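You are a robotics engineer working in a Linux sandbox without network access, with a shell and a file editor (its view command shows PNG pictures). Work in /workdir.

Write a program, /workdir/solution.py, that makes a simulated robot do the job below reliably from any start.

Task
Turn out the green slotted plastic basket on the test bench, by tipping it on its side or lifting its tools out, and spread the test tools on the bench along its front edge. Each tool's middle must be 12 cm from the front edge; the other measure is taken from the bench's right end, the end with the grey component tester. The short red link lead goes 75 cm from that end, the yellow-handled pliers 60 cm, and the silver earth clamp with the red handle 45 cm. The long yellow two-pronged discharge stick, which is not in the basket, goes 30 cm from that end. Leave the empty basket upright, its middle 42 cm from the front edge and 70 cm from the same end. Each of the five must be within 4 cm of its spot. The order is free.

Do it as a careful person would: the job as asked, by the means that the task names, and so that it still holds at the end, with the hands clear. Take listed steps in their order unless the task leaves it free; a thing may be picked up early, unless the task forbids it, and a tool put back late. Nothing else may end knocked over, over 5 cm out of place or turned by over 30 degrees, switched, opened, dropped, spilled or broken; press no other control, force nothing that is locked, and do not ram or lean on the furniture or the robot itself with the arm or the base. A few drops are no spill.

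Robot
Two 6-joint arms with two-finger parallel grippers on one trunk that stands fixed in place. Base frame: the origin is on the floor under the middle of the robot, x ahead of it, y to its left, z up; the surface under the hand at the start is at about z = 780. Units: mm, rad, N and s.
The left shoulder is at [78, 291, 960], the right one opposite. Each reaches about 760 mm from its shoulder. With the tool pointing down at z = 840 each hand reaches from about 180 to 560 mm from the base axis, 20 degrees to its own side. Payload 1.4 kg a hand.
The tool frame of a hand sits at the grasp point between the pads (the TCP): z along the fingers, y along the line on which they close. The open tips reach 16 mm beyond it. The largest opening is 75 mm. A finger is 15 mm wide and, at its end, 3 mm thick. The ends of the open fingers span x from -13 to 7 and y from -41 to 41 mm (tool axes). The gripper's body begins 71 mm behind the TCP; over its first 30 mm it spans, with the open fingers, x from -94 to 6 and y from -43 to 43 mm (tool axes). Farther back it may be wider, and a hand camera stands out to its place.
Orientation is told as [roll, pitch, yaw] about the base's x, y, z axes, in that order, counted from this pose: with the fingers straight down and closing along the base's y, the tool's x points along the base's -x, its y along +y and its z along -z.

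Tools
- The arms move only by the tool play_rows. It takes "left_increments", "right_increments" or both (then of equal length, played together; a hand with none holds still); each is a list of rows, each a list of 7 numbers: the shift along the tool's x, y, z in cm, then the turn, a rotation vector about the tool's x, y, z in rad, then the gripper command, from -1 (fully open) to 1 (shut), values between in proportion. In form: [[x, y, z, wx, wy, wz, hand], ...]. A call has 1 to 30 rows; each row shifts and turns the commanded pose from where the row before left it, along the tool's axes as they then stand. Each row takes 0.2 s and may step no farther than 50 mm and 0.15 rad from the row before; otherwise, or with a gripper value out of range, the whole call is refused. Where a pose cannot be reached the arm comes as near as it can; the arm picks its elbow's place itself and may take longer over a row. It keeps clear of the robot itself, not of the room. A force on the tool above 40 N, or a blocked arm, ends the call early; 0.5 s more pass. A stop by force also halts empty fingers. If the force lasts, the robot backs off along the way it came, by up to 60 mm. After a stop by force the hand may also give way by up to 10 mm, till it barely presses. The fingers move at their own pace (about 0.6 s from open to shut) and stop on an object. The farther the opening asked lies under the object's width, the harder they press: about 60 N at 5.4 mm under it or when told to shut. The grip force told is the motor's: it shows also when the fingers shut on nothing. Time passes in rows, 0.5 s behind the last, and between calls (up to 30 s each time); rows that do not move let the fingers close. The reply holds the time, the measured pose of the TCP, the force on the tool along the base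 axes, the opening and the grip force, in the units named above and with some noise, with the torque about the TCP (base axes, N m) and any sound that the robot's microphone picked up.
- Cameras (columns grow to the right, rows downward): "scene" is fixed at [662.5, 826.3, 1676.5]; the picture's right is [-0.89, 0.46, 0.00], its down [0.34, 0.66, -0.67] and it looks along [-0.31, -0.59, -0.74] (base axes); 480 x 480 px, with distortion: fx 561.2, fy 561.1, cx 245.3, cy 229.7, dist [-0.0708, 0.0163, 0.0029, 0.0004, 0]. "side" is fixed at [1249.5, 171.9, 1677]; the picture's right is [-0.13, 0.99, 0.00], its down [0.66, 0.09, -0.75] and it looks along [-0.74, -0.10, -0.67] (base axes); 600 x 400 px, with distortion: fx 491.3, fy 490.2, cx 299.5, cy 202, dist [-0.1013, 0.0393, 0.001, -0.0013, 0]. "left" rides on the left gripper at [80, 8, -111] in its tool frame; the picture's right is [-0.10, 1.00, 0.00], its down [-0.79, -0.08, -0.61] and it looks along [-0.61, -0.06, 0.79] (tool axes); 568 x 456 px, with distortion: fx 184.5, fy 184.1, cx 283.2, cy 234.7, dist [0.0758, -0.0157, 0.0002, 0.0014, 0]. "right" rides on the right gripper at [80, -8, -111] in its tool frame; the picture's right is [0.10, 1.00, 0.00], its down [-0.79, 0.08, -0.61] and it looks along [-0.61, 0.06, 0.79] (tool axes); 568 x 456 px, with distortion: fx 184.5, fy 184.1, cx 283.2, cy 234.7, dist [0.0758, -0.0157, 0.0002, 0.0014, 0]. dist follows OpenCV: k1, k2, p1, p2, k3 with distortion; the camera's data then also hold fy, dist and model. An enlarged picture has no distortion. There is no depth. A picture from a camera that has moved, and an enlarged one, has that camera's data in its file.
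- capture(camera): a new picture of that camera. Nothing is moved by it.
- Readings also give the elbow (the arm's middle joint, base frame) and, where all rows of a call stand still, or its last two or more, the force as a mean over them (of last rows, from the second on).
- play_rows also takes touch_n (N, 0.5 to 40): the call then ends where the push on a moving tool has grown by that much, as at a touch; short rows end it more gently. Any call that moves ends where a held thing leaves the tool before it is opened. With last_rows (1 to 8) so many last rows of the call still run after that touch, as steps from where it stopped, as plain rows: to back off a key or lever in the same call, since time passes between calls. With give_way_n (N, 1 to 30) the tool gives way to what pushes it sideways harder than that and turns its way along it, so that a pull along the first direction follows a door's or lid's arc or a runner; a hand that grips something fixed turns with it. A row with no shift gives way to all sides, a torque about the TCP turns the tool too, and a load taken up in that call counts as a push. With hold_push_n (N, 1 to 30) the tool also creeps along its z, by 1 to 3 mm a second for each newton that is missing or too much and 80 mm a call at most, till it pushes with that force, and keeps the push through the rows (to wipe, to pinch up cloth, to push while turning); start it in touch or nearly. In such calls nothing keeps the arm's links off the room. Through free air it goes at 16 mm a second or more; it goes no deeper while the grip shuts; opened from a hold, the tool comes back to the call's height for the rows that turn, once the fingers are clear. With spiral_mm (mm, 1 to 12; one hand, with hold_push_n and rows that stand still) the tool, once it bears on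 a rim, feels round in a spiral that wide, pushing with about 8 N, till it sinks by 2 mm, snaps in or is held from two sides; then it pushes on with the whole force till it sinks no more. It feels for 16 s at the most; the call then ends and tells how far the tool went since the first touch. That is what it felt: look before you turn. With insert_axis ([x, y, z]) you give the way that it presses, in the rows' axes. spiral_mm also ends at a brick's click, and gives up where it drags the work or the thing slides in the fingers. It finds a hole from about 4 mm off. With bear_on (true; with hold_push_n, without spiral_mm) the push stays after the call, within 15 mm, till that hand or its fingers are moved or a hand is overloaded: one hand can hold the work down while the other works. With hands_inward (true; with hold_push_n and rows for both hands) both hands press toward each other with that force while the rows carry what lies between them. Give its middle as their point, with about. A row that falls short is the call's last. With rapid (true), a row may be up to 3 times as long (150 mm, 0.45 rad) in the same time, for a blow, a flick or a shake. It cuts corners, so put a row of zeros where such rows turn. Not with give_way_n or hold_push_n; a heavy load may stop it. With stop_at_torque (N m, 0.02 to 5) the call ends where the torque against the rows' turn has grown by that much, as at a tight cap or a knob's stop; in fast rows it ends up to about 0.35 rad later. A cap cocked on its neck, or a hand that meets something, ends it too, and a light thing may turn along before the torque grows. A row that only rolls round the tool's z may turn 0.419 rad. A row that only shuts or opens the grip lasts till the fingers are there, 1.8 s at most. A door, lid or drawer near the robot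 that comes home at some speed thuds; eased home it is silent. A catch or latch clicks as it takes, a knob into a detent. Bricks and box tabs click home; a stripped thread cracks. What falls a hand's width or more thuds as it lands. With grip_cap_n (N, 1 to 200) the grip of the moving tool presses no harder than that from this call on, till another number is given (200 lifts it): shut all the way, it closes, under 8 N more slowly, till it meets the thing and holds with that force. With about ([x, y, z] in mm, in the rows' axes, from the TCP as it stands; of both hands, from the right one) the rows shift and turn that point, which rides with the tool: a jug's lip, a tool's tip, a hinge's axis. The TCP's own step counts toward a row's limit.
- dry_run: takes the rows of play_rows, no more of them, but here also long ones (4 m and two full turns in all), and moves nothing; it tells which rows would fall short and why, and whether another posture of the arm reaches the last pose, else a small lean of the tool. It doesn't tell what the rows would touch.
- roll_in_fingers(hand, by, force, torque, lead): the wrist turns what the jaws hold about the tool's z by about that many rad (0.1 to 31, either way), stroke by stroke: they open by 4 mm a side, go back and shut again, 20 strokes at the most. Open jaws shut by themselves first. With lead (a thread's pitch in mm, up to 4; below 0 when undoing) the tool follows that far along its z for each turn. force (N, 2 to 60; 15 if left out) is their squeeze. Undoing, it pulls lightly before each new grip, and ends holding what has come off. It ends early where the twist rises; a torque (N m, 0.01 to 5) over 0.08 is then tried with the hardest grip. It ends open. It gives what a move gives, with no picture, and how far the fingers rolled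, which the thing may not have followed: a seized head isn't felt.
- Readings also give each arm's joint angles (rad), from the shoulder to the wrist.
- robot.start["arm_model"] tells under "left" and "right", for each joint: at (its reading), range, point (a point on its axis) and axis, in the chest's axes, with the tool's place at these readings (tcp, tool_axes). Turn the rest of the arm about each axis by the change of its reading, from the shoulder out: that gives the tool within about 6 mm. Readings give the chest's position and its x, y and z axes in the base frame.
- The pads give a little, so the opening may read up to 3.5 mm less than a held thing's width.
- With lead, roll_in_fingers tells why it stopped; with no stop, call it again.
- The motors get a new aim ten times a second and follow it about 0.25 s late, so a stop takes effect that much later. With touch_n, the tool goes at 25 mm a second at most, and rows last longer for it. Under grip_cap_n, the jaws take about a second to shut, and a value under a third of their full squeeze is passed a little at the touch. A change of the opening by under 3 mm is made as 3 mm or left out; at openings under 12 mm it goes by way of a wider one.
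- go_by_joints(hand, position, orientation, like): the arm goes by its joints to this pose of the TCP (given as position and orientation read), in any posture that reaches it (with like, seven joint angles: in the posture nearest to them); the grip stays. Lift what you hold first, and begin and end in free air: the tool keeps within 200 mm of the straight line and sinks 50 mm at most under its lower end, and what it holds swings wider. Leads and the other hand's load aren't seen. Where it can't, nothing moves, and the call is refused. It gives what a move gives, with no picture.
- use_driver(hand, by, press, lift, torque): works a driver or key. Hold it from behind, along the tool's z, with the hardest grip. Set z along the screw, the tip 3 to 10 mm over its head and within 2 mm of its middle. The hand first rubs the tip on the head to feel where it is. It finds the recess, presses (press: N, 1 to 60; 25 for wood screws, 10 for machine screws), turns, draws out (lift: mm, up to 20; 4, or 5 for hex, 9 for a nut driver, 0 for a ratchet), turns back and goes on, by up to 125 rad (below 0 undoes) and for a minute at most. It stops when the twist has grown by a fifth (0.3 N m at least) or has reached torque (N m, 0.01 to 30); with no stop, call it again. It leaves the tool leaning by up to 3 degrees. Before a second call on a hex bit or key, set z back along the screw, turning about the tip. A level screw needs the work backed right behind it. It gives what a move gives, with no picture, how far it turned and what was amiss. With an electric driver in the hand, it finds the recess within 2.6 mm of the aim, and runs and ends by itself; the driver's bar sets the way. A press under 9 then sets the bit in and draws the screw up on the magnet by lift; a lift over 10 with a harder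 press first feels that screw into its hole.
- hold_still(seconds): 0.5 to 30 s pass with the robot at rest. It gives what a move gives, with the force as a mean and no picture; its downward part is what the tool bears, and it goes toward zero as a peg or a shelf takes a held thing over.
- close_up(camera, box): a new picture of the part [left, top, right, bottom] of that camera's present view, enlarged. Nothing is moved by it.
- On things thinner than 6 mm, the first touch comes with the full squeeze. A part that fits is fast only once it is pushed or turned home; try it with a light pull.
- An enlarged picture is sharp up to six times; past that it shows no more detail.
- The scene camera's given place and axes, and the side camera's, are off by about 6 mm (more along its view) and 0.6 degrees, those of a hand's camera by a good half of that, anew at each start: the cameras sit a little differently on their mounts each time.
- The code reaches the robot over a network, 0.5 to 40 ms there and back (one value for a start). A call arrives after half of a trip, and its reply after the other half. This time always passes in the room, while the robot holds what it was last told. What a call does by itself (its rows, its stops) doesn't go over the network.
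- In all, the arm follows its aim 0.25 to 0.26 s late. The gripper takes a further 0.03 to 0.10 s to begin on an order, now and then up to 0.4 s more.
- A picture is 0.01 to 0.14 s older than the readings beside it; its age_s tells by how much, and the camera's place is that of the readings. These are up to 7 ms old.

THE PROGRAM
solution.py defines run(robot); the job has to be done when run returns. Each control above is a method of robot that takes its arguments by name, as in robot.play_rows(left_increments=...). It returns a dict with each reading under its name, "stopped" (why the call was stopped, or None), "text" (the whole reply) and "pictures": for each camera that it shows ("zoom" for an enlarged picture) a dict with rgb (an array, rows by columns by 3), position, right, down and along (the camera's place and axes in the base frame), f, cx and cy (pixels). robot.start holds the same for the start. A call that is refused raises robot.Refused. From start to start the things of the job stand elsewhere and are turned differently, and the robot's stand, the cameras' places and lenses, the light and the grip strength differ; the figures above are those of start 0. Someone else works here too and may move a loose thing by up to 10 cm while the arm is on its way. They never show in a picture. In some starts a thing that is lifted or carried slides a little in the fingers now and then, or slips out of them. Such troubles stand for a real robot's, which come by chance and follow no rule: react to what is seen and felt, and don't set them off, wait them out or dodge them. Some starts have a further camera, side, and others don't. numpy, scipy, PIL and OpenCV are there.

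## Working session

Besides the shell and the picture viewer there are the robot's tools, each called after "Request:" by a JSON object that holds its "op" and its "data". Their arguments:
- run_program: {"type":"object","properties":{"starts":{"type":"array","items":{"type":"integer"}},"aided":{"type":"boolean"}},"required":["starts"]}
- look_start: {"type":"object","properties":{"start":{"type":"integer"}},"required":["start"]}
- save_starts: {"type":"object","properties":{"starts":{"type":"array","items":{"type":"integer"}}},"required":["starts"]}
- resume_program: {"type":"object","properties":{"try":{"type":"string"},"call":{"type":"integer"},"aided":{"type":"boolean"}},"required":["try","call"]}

Start 0 reads:
clock: 0.0
left_position: [291.2, 162.0, 997.0]
left_orientation: [-0.01, -0.003, -0.004]
left_force: [-0.1, -0.5, -0.4]
left_wrist_torque: [-0.01, -0.01, 0.03]
left_opening: 75.1
left_grasp_force: 0.1
left_joint angles: [0.463, 0.131, 0.0, 1.618, 1.384, 1.562, 0.457]
left_elbow: [109.2, 276.0, 1221.9]
right_position: [262.5, -74.8, 996.2]
right_orientation: [-0.003, -0.004, 0.003]
right_force: [-0.2, 0.0, -0.5]
right_wrist_torque: [0.0, 0.03, -0.01]
right_opening: 75.1
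right_grasp_force: 0.0
right_joint angles: [0.742, 0.239, 0.0, 1.492, 1.41, 1.576, 0.738]
right_elbow: [121.1, -244.0, 1216.0]
chest position: [0.0, -0.1, 960.1]
chest axes: [[1.0, 0.0, 0.0], [0.0, 1.0, 0.0], [0.0, 0.0, 1.0]]
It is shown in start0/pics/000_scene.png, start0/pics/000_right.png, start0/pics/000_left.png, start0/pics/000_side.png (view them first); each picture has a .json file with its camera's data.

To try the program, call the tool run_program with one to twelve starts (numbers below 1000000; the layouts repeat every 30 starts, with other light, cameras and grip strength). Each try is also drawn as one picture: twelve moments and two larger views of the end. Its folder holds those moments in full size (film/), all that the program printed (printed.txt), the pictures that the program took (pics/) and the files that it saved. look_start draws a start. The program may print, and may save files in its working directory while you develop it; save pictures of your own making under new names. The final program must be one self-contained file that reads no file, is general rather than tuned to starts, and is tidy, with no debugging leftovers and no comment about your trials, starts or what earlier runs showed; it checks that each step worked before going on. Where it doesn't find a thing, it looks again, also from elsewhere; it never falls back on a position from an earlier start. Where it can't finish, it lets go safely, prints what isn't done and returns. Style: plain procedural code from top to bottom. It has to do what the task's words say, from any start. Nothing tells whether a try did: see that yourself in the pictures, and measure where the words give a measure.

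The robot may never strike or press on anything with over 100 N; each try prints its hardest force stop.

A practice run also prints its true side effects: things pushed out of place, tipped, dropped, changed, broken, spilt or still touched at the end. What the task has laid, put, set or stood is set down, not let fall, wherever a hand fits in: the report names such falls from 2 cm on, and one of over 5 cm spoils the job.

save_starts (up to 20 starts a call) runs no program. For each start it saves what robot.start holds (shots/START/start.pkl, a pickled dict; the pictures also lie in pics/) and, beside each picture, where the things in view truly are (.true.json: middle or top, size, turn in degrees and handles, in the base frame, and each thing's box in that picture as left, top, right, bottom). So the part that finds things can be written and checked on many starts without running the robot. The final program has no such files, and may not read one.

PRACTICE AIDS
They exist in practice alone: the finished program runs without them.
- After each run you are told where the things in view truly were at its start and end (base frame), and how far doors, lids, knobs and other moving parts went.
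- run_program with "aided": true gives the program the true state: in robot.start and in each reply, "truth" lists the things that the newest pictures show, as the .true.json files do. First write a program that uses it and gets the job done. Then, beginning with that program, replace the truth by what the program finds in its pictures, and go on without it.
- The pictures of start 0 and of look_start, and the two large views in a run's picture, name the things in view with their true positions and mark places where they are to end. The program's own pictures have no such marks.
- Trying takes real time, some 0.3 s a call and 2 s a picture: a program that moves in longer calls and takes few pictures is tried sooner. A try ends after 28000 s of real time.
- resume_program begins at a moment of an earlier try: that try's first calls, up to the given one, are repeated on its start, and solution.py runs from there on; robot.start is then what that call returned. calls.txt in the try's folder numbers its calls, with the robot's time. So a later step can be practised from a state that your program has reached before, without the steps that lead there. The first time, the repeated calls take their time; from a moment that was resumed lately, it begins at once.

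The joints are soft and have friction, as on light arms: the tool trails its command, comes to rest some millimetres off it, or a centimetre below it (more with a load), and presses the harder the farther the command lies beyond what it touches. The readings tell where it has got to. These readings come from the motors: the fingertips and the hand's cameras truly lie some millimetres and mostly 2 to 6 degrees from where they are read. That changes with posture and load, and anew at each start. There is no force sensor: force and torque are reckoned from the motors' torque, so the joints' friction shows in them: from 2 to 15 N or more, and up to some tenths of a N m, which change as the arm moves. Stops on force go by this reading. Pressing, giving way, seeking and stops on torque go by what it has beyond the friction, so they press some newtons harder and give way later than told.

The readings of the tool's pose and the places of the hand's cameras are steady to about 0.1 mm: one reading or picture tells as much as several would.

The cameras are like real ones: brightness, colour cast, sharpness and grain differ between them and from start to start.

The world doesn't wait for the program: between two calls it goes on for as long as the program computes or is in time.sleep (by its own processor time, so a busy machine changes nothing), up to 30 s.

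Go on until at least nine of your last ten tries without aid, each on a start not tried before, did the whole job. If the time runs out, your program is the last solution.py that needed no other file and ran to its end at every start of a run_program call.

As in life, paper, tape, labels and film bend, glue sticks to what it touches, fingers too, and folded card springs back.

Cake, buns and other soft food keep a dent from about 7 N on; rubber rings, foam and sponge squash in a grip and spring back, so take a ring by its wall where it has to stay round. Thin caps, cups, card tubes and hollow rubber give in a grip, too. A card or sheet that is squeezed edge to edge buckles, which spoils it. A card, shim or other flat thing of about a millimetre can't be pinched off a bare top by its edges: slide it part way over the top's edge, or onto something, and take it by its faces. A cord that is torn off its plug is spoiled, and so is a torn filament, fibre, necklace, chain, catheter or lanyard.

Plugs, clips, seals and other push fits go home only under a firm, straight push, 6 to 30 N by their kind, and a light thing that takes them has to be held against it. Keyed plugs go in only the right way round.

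```bash
cd /workdir; ls -laR . | head -50; cat start0/pics/*.json | head -150; nproc; free -g; python3 -V; pip list 2>/dev/null
```

```text
.:
total 16
drwxr-xr-x  4 agent agent 4096 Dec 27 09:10 .
drwxr-xr-x 22 root  root  4096 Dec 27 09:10 ..
drwxr-xr-x  2 agent agent 4096 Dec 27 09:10 pics
drwxr-xr-x  3 agent agent 4096 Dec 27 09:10 start0

./pics:
total 8
drwxr-xr-x 2 agent agent 4096 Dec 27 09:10 .
drwxr-xr-x 4 agent agent 4096 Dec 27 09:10 ..

./start0:
total 12
drwxr-xr-x 3 agent agent 4096 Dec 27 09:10 .
drwxr-xr-x 4 agent agent 4096 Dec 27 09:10 ..
drwxr-xr-x 2 agent agent 4096 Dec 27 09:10 pics

./start0/pics:
total 1460
drwxr-xr-x 2 agent agent   4096 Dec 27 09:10 .
drwxr-xr-x 3 agent agent   4096 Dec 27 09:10 ..
-rw-r--r-- 1 agent agent    274 Jan  1  1970 000_left.json
-rw-r--r-- 1 agent agent 373169 Jan  1  1970 000_left.png
-rw-r--r-- 1 agent agent    274 Jan  1  1970 000_right.json
-rw-r--r-- 1 agent agent 418890 Jan  1  1970 000_right.png
-rw-r--r-- 1 agent agent    274 Jan  1  1970 000_scene.json
-rw-r--r-- 1 agent agent 314859 Jan  1  1970 000_scene.png
-rw-r--r-- 1 agent agent    273 Jan  1  1970 000_side.json
-rw-r--r-- 1 agent agent 354609 Jan  1  1970 000_side.png
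{"position": [210.0, 170.1, 1107.9], "right": [0.0997, 0.995, -0.0124], "down": [0.7859, -0.0711, 0.6142], "along": [0.6102, -0.0709, -0.789], "f": 184.5, "cx": 283.2, "cy": 234.7, "fy": 184.1, "dist": [0.0758, -0.0157, 0.0002, 0.0014, 0], "model": "radial", "age_s": 0.039}{"position": [181.1, -82.6, 1106.3], "right": [-0.1029, 0.9947, -0.0048], "down": [0.7863, 0.0843, 0.612], "along": [0.6092, 0.0592, -0.7908], "f": 184.5, "cx": 283.2, "cy": 234.7, "fy": 184.1, "dist": [0.0758, -0.0157, 0.0002, 0.0014, 0], "model": "radial", "age_s": 0.033}{"position": [662.5, 826.3, 1676.5], "right": [-0.8854, 0.4648, 0.0], "down": [0.3447, 0.6567, -0.6708], "along": [-0.3117, -0.5939, -0.7417], "f": 561.2, "cx": 245.3, "cy": 229.7, "fy": 561.1, "dist": [-0.0708, 0.0163, 0.0029, 0.0004, 0], "model": "radial", "age_s": 0.037}{"position": [1249.5, 171.9, 1677.0], "right": [-0.1333, 0.9911, 0.0], "down": [0.661, 0.0889, -0.7451], "along": [-0.7384, -0.0993, -0.667], "f": 491.3, "cx": 299.5, "cy": 202.0, "fy": 490.2, "dist": [-0.1013, 0.0393, 0.001, -0.0013, 0], "model": "radial", "age_s": 0.048}2
               total        used        free      shared  buff/cache   available
Mem:               3           0           3           0           0           3
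Swap:              0           0           0
Python 3.13.15
```

View /workdir/start0/pics/000_scene.png

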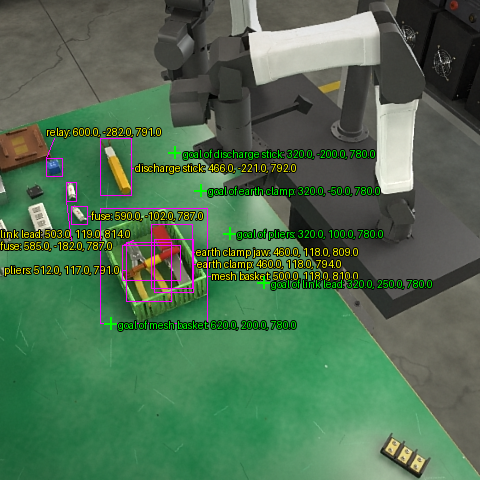

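View /workdir/start0/pics/000_side.png

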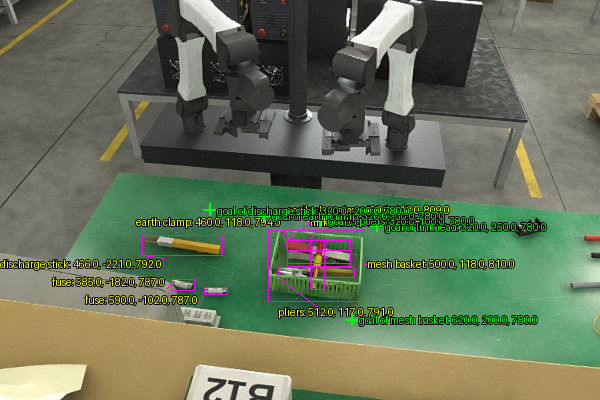

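View /workdir/start0/pics/000_left.png

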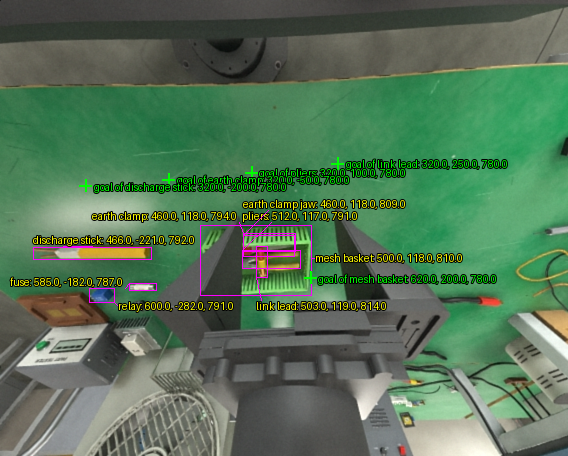

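View /workdir/start0/pics/000_right.png

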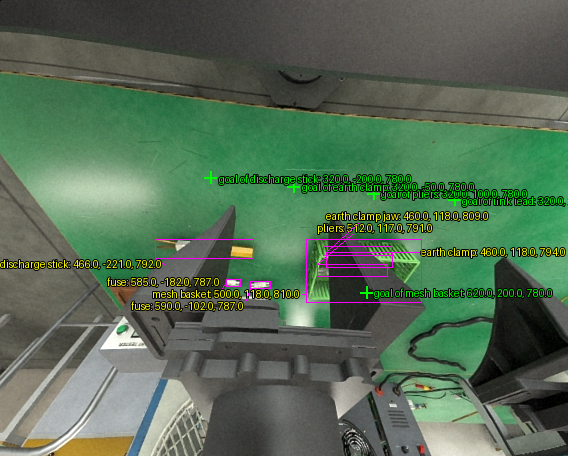

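Request:
{"op": "save_starts", "data": {"starts": [0,1,2,3,4,5,6,7,8,9,10,11,12,13,14,15,16,17,18,19]}}

```text
shots/0: start.pkl, pics/000_scene.true.json, pics/000_right.true.json, pics/000_left.true.json, pics/000_side.true.json
shots/1: start.pkl, pics/000_scene.true.json, pics/000_right.true.json, pics/000_left.true.json, pics/000_side.true.json
shots/2: start.pkl, pics/000_scene.true.json, pics/000_right.true.json, pics/000_left.true.json, pics/000_side.true.json
shots/3: start.pkl, pics/000_scene.true.json, pics/000_right.true.json, pics/000_left.true.json, pics/000_side.true.json
shots/4: start.pkl, pics/000_scene.true.json, pics/000_right.true.json, pics/000_left.true.json, pics/000_side.true.json
shots/5: start.pkl, pics/000_scene.true.json, pics/000_right.true.json, pics/000_left.true.json, pics/000_side.true.json
shots/6: start.pkl, pics/000_scene.true.json, pics/000_right.true.json, pics/000_left.true.json, pics/000_side.true.json
shots/7: start.pkl, pics/000_scene.true.json, pics/000_right.true.json, pics/000_left.true.json, pics/000_side.true.json
shots/8: start.pkl, pics/000_scene.true.json, pics/000_right.true.json, pics/000_left.true.json, pics/000_side.true.json
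shots/9: start.pkl, pics/000_scene.true.json, pics/000_right.true.json, pics/000_left.true.json, pics/000_side.true.json
shots/10: start.pkl, pics/000_scene.true.json, pics/000_right.true.json, pics/000_left.true.json, pics/000_side.true.json
shots/11: start.pkl, pics/000_scene.true.json, pics/000_right.true.json, pics/000_left.true.json, pics/000_side.true.json
shots/12: start.pkl, pics/000_scene.true.json, pics/000_right.true.json, pics/000_left.true.json, pics/000_side.true.json
shots/13: start.pkl, pics/000_scene.true.json, pics/000_right.true.json, pics/000_left.true.json, pics/000_side.true.json
shots/14: start.pkl, pics/000_scene.true.json, pics/000_right.true.json, pics/000_left.true.json, pics/000_side.true.json
shots/15: start.pkl, pics/000_scene.true.json, pics/000_right.true.json, pics/000_left.true.json, pics/000_side.true.json
shots/16: start.pkl, pics/000_scene.true.json, pics/000_right.true.json, pics/000_left.true.json, pics/000_side.true.json
shots/17: start.pkl, pics/000_scene.true.json, pics/000_right.true.json, pics/000_left.true.json, pics/000_side.true.json
shots/18: start.pkl, pics/000_scene.true.json, pics/000_right.true.json, pics/000_left.true.json, pics/000_side.true.json
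shots/19: start.pkl, pics/000_scene.true.json, pics/000_right.true.json, pics/000_left.true.json, pics/000_side.true.json
```

```bash
cd /workdir; ls -R shots/0 shots/1; cat shots/0/pics/000_scene.true.json; echo; cat shots/0/pics/000_left.true.json; echo; python3 -c "
import pickle,numpy as np
d=pickle.load(open('shots/0/start.pkl','rb'))
def show(d,ind=0):
    for k,v in d.items():
        if isinstance(v,dict): print(' '*ind,k); show(v,ind+2)
        elif isinstance(v,np.ndarray) and v.size>30: print(' '*ind,k,v.shape,v.dtype)
        else: print(' '*ind,k,repr(v))
show(d)
import cv2,scipy,PIL
print(cv2.__version__,scipy.__version__,np.__version__,PIL.__version__)
"; python3 -c "import matplotlib"; python3 -c "import sklearn"; python3 -c "import torch"; which gcc g++
```

```text
shots/0:
pics
start.pkl

shots/0/pics:
000_left.json
000_left.png
000_left.true.json
000_right.json
000_right.png
000_right.true.json
000_scene.json
000_scene.png
000_scene.true.json
000_side.json
000_side.png
000_side.true.json

shots/1:
pics
start.pkl

shots/1/pics:
000_left.json
000_left.png
000_left.true.json
000_right.json
000_right.png
000_right.true.json
000_scene.json
000_scene.png
000_scene.true.json
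000_side.json
000_side.png
000_side.true.json
{"time_s": 0.0, "things": [{"name": "link lead", "centre": [503.0, 119.0, 814.0], "size": [122.0, 16.0, 16.0], "yaw": -2.0, "tilt": 15, "foot_top_z": [794.0, 835.0], "box": [122, 245, 180, 280]}, {"name": "test bench front strip", "top": [330.0, 60.0, 780.0], "size": [1080.0, 220.0], "yaw": -90.0}, {"name": "pliers", "centre": [512.0, 117.0, 791.0], "size": [173.0, 40.0, 16.0], "yaw": -90.0, "tilt": 1, "foot_top_z": [781.0, 800.0], "handles": [[520.0, 157.0, 790.0]], "box": [126, 242, 171, 301]}, {"name": "earth clamp", "centre": [460.0, 118.0, 794.0], "size": [150.0, 28.0, 22.0], "yaw": -90.0, "tilt": 0, "foot_top_z": [783.0, 805.0], "box": [154, 239, 193, 292]}, {"name": "discharge stick", "centre": [466.0, -221.0, 792.0], "size": [200.0, 24.0, 24.0], "yaw": -94.0, "tilt": 0, "foot_top_z": [780.0, 804.0], "box": [100, 138, 131, 195]}, {"name": "mesh basket", "centre": [500.0, 118.0, 810.0], "size": [200.0, 140.0, 60.0], "yaw": -90.0, "tilt": 0, "foot_top_z": [780.0, 840.0], "box": [100, 208, 207, 323]}, {"name": "test bench", "top": [620.0, 0.0, 780.0], "size": [900.0, 320.0], "yaw": -90.0}, {"name": "earth clamp jaw", "centre": [460.0, 118.0, 809.0], "handles": [[460.0, 68.0, 820.0]], "moves": "turns", "axis": [1.0, 0.0, 0.0], "pivot": [460.0, 133.0, 803.0], "now": -0.0, "shut_open": [0.0, 17.0], "box": [151, 224, 192, 288]}, {"name": "fuse", "centre": [590.0, -102.0, 787.0], "size": [51.0, 14.0, 15.0], "yaw": -80.0, "tilt": 0, "foot_top_z": [780.0, 795.0], "box": [71, 206, 87, 224]}, {"name": "fuse", "centre": [585.0, -182.0, 787.0], "size": [51.0, 14.0, 15.0], "yaw": -98.0, "tilt": 0, "foot_top_z": [780.0, 795.0], "box": [66, 182, 76, 201]}, {"name": "relay", "centre": [600.0, -282.0, 791.0], "size": [32.0, 27.0, 22.0],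 "yaw": -90.0, "tilt": 0, "foot_top_z": [780.0, 802.0], "box": [46, 158, 62, 176]}]}
{"time_s": 0.0, "things": [{"name": "link lead", "centre": [503.0, 119.0, 814.0], "size": [122.0, 16.0, 16.0], "yaw": -2.0, "tilt": 15, "foot_top_z": [794.0, 835.0], "box": [256, 246, 267, 277]}, {"name": "test bench front strip", "top": [330.0, 60.0, 780.0], "size": [1080.0, 220.0], "yaw": -90.0}, {"name": "pliers", "centre": [512.0, 117.0, 791.0], "size": [173.0, 40.0, 16.0], "yaw": -90.0, "tilt": 1, "foot_top_z": [781.0, 800.0], "handles": [[520.0, 157.0, 790.0]], "box": [242, 250, 300, 268]}, {"name": "earth clamp", "centre": [460.0, 118.0, 794.0], "size": [150.0, 28.0, 22.0], "yaw": -90.0, "tilt": 0, "foot_top_z": [783.0, 805.0], "box": [243, 233, 295, 251]}, {"name": "discharge stick", "centre": [466.0, -221.0, 792.0], "size": [200.0, 24.0, 24.0], "yaw": -94.0, "tilt": 0, "foot_top_z": [780.0, 804.0], "box": [33, 247, 151, 259]}, {"name": "mesh basket", "centre": [500.0, 118.0, 810.0], "size": [200.0, 140.0, 60.0], "yaw": -90.0, "tilt": 0, "foot_top_z": [780.0, 840.0], "box": [200, 225, 311, 295]}, {"name": "test bench", "top": [620.0, 0.0, 780.0], "size": [900.0, 320.0], "yaw": -90.0}, {"name": "earth clamp jaw", "centre": [460.0, 118.0, 809.0], "handles": [[460.0, 68.0, 820.0]], "moves": "turns", "axis": [1.0, 0.0, 0.0], "pivot": [460.0, 133.0, 803.0], "now": -0.0, "shut_open": [0.0, 17.0], "box": [243, 235, 294, 256]}, {"name": "fuse", "centre": [590.0, -102.0, 787.0], "size": [51.0, 14.0, 15.0], "yaw": -80.0, "tilt": 0, "foot_top_z": [780.0, 795.0]}, {"name": "fuse", "centre": [585.0, -182.0, 787.0], "size": [51.0, 14.0, 15.0], "yaw": -98.0, "tilt": 0, "foot_top_z": [780.0, 795.0], "box": [129, 283, 156, 290]}, {"name": "relay", "centre": [600.0, -282.0, 791.0], "size": [32.0,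 27.0, 22.0], "yaw": -90.0, "tilt": 0, "foot_top_z": [780.0, 802.0], "box": [89, 288, 114, 302]}]}
 stopped None
 text 'clock: 0.0\nleft_position: [291.2, 162.0, 997.0]\nleft_orientation: [-0.01, -0.003, -0.004]\nleft_force: [-0.1, -0.5, -0.4]\nleft_wrist_torque: [-0.01, -0.01, 0.03]\nleft_opening: 75.1\nleft_grasp_force: 0.1\nleft_joint angles: [0.463, 0.131, 0.0, 1.618, 1.384, 1.562, 0.457]\nleft_elbow: [109.2, 276.0, 1221.9]\nright_position: [262.5, -74.8, 996.2]\nright_orientation: [-0.003, -0.004, 0.003]\nright_force: [-0.2, 0.0, -0.5]\nright_wrist_torque: [0.0, 0.03, -0.01]\nright_opening: 75.1\nright_grasp_force: 0.0\nright_joint angles: [0.742, 0.239, 0.0, 1.492, 1.41, 1.576, 0.738]\nright_elbow: [121.1, -244.0, 1216.0]\nchest position: [0.0, -0.1, 960.1]\nchest axes: [[1.0, 0.0, 0.0], [0.0, 1.0, 0.0], [0.0, 0.0, 1.0]]'
 clock 0.0
 left_position [291.2, 162.0, 997.0]
 left_orientation [-0.01, -0.003, -0.004]
 left_force [-0.1, -0.5, -0.4]
 left_wrist_torque [-0.01, -0.01, 0.03]
 left_opening 75.1
 left_grasp_force 0.1
 left_joint angles [0.463, 0.131, 0.0, 1.618, 1.384, 1.562, 0.457]
 left_elbow [109.2, 276.0, 1221.9]
 right_position [262.5, -74.8, 996.2]
 right_orientation [-0.003, -0.004, 0.003]
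 right_force [-0.2, 0.0, -0.5]
 right_wrist_torque [0.0, 0.03, -0.01]
 right_opening 75.1
 right_grasp_force 0.0
 right_joint angles [0.742, 0.239, 0.0, 1.492, 1.41, 1.576, 0.738]
 right_elbow [121.1, -244.0, 1216.0]
 chest position [0.0, -0.1, 960.1]
 chest axes [[1.0, 0.0, 0.0], [0.0, 1.0, 0.0], [0.0, 0.0, 1.0]]
 pictures
   scene
     position array([ 662.5,  826.3, 1676.5])
     right array([-0.8854,  0.4648,  0.    ])
     down array([ 0.3447,  0.6567, -0.6708])
     along array([-0.3117, -0.5939, -0.7417])
     f 561.2
     cx 245.3
     cy 229.7
     fy 561.1
     dist array([-0.0708,  0.0163,  0.0029,  0.0004,  0.    ])
     model 'radial'
     age_s 0.037
     rgb (480, 480, 3) uint8
   right
     position array([ 181.1,  -82.6, 1106.3])
     right array([-0.1029,  0.9947, -0.0048])
     down array([0.7863, 0.0843, 0.612 ])
     along array([ 0.6092,  0.0592, -0.7908])
     f 184.5
     cx 283.2
     cy 234.7
     fy 184.1
     dist array([ 0.0758, -0.0157,  0.0002,  0.0014,  0.    ])
     model 'radial'
     age_s 0.033
     rgb (456, 568, 3) uint8
   left
     position array([ 210. ,  170.1, 1107.9])
     right array([ 0.0997,  0.995 , -0.0124])
     down array([ 0.7859, -0.0711,  0.6142])
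     along array([ 0.6102, -0.0709, -0.789 ])
     f 184.5
     cx 283.2
     cy 234.7
     fy 184.1
     dist array([ 0.0758, -0.0157,  0.0002,  0.0014,  0.    ])
     model 'radial'
     age_s 0.039
     rgb (456, 568, 3) uint8
   side
     position array([1249.5,  171.9, 1677. ])
     right array([-0.1333,  0.9911,  0.    ])
     down array([ 0.661 ,  0.0889, -0.7451])
     along array([-0.7384, -0.0993, -0.667 ])
     f 491.3
     cx 299.5
     cy 202.0
     fy 490.2
     dist array([-0.1013,  0.0393,  0.001 , -0.0013,  0.    ])
     model 'radial'
     age_s 0.048
     rgb (400, 600, 3) uint8
 arm_model
   left
     at [0.46164, 0.1302, 0.0, 1.61862, 1.3844, 1.56277, 0.45763]
     range [[-2.58309, 3.01942], [-1.53589, 2.05949], [0.0, 0.0], [0.03491, 3.05433], [-1.53589, 1.53589], [0.03491, 3.10669], [-2.05949, 2.05949]]
     point [[60.0, 300.0, -40.9], [77.9, 291.1, 0.0], [77.9, 291.1, 0.0], [108.6, 275.8, 261.8], [334.0, 163.7, 277.5], [369.9, 145.8, 203.8], [334.7, 163.0, 168.2]]
     axis [[0.0, 0.0, -1.0], [0.4455, 0.8953, 0.0], [0.0, 0.0, 0.0], [0.4455, 0.8953, 0.0], [0.4455, 0.8953, 0.0], [0.8953, -0.4454, 0.0085], [-0.004, 0.0109, 0.9999]]
     slides [False, False, False, False, False, False, False]
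     tcp [291.2, 161.8, 37.0]
     tool_axes [[-1.0, 0.0041, -0.0041], [0.0041, 0.9999, -0.0109], [0.004, -0.0109, -0.9999]]
   right
     at [0.74229, 0.23911, 0.0, 1.49138, 1.4111, 1.57516, 0.73897]
     range [[-2.58309, 3.01942], [-1.53589, 2.05949], [0.0, 0.0], [0.03491, 3.05433], [-1.53589, 1.53589], [0.03491, 3.10669], [-2.05949, 2.05949]]
     point [[60.0, -300.0, -40.9], [74.7, -286.5, 0.0], [74.7, -286.5, 0.0], [120.8, -244.2, 256.5], [306.1, -74.2, 276.8], [335.2, -47.5, 202.8], [306.2, -74.4, 167.5]]
     axis [[0.0, 0.0, 1.0], [-0.676, 0.7369, 0.0], [0.0, 0.0, 0.0], [-0.676, 0.7369, 0.0], [-0.676, 0.7369, 0.0], [-0.7369, -0.676, -0.0001], [0.003, -0.0032, -1.0]]
     slides [False, False, False, False, False, False, False]
     tcp [262.6, -74.9, 36.3]
     tool_axes [[-1.0, -0.0034, -0.003], [-0.0034, 1.0, -0.0032], [0.003, -0.0032, -1.0]]
4.12.0 1.16.1 2.3.5 12.3.0Traceback (most recent call last):
  File "<string>", line 1, in <module>
    import matplotlib
ModuleNotFoundError: No module named 'matplotlib'
Traceback (most recent call last):
  File "<string>", line 1, in <module>
    import sklearn
ModuleNotFoundError: No module named 'sklearn'
Traceback (most recent call last):
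  File "<string>", line 1, in <module>
    import torch
ModuleNotFoundError: No module named 'torch'
which: no gcc in (/usr/local/sbin:/usr/local/bin:/usr/sbin:/usr/bin:/sbin:/bin)
which: no g++ in (/usr/local/sbin:/usr/local/bin:/usr/sbin:/usr/bin:/sbin:/bin)
```

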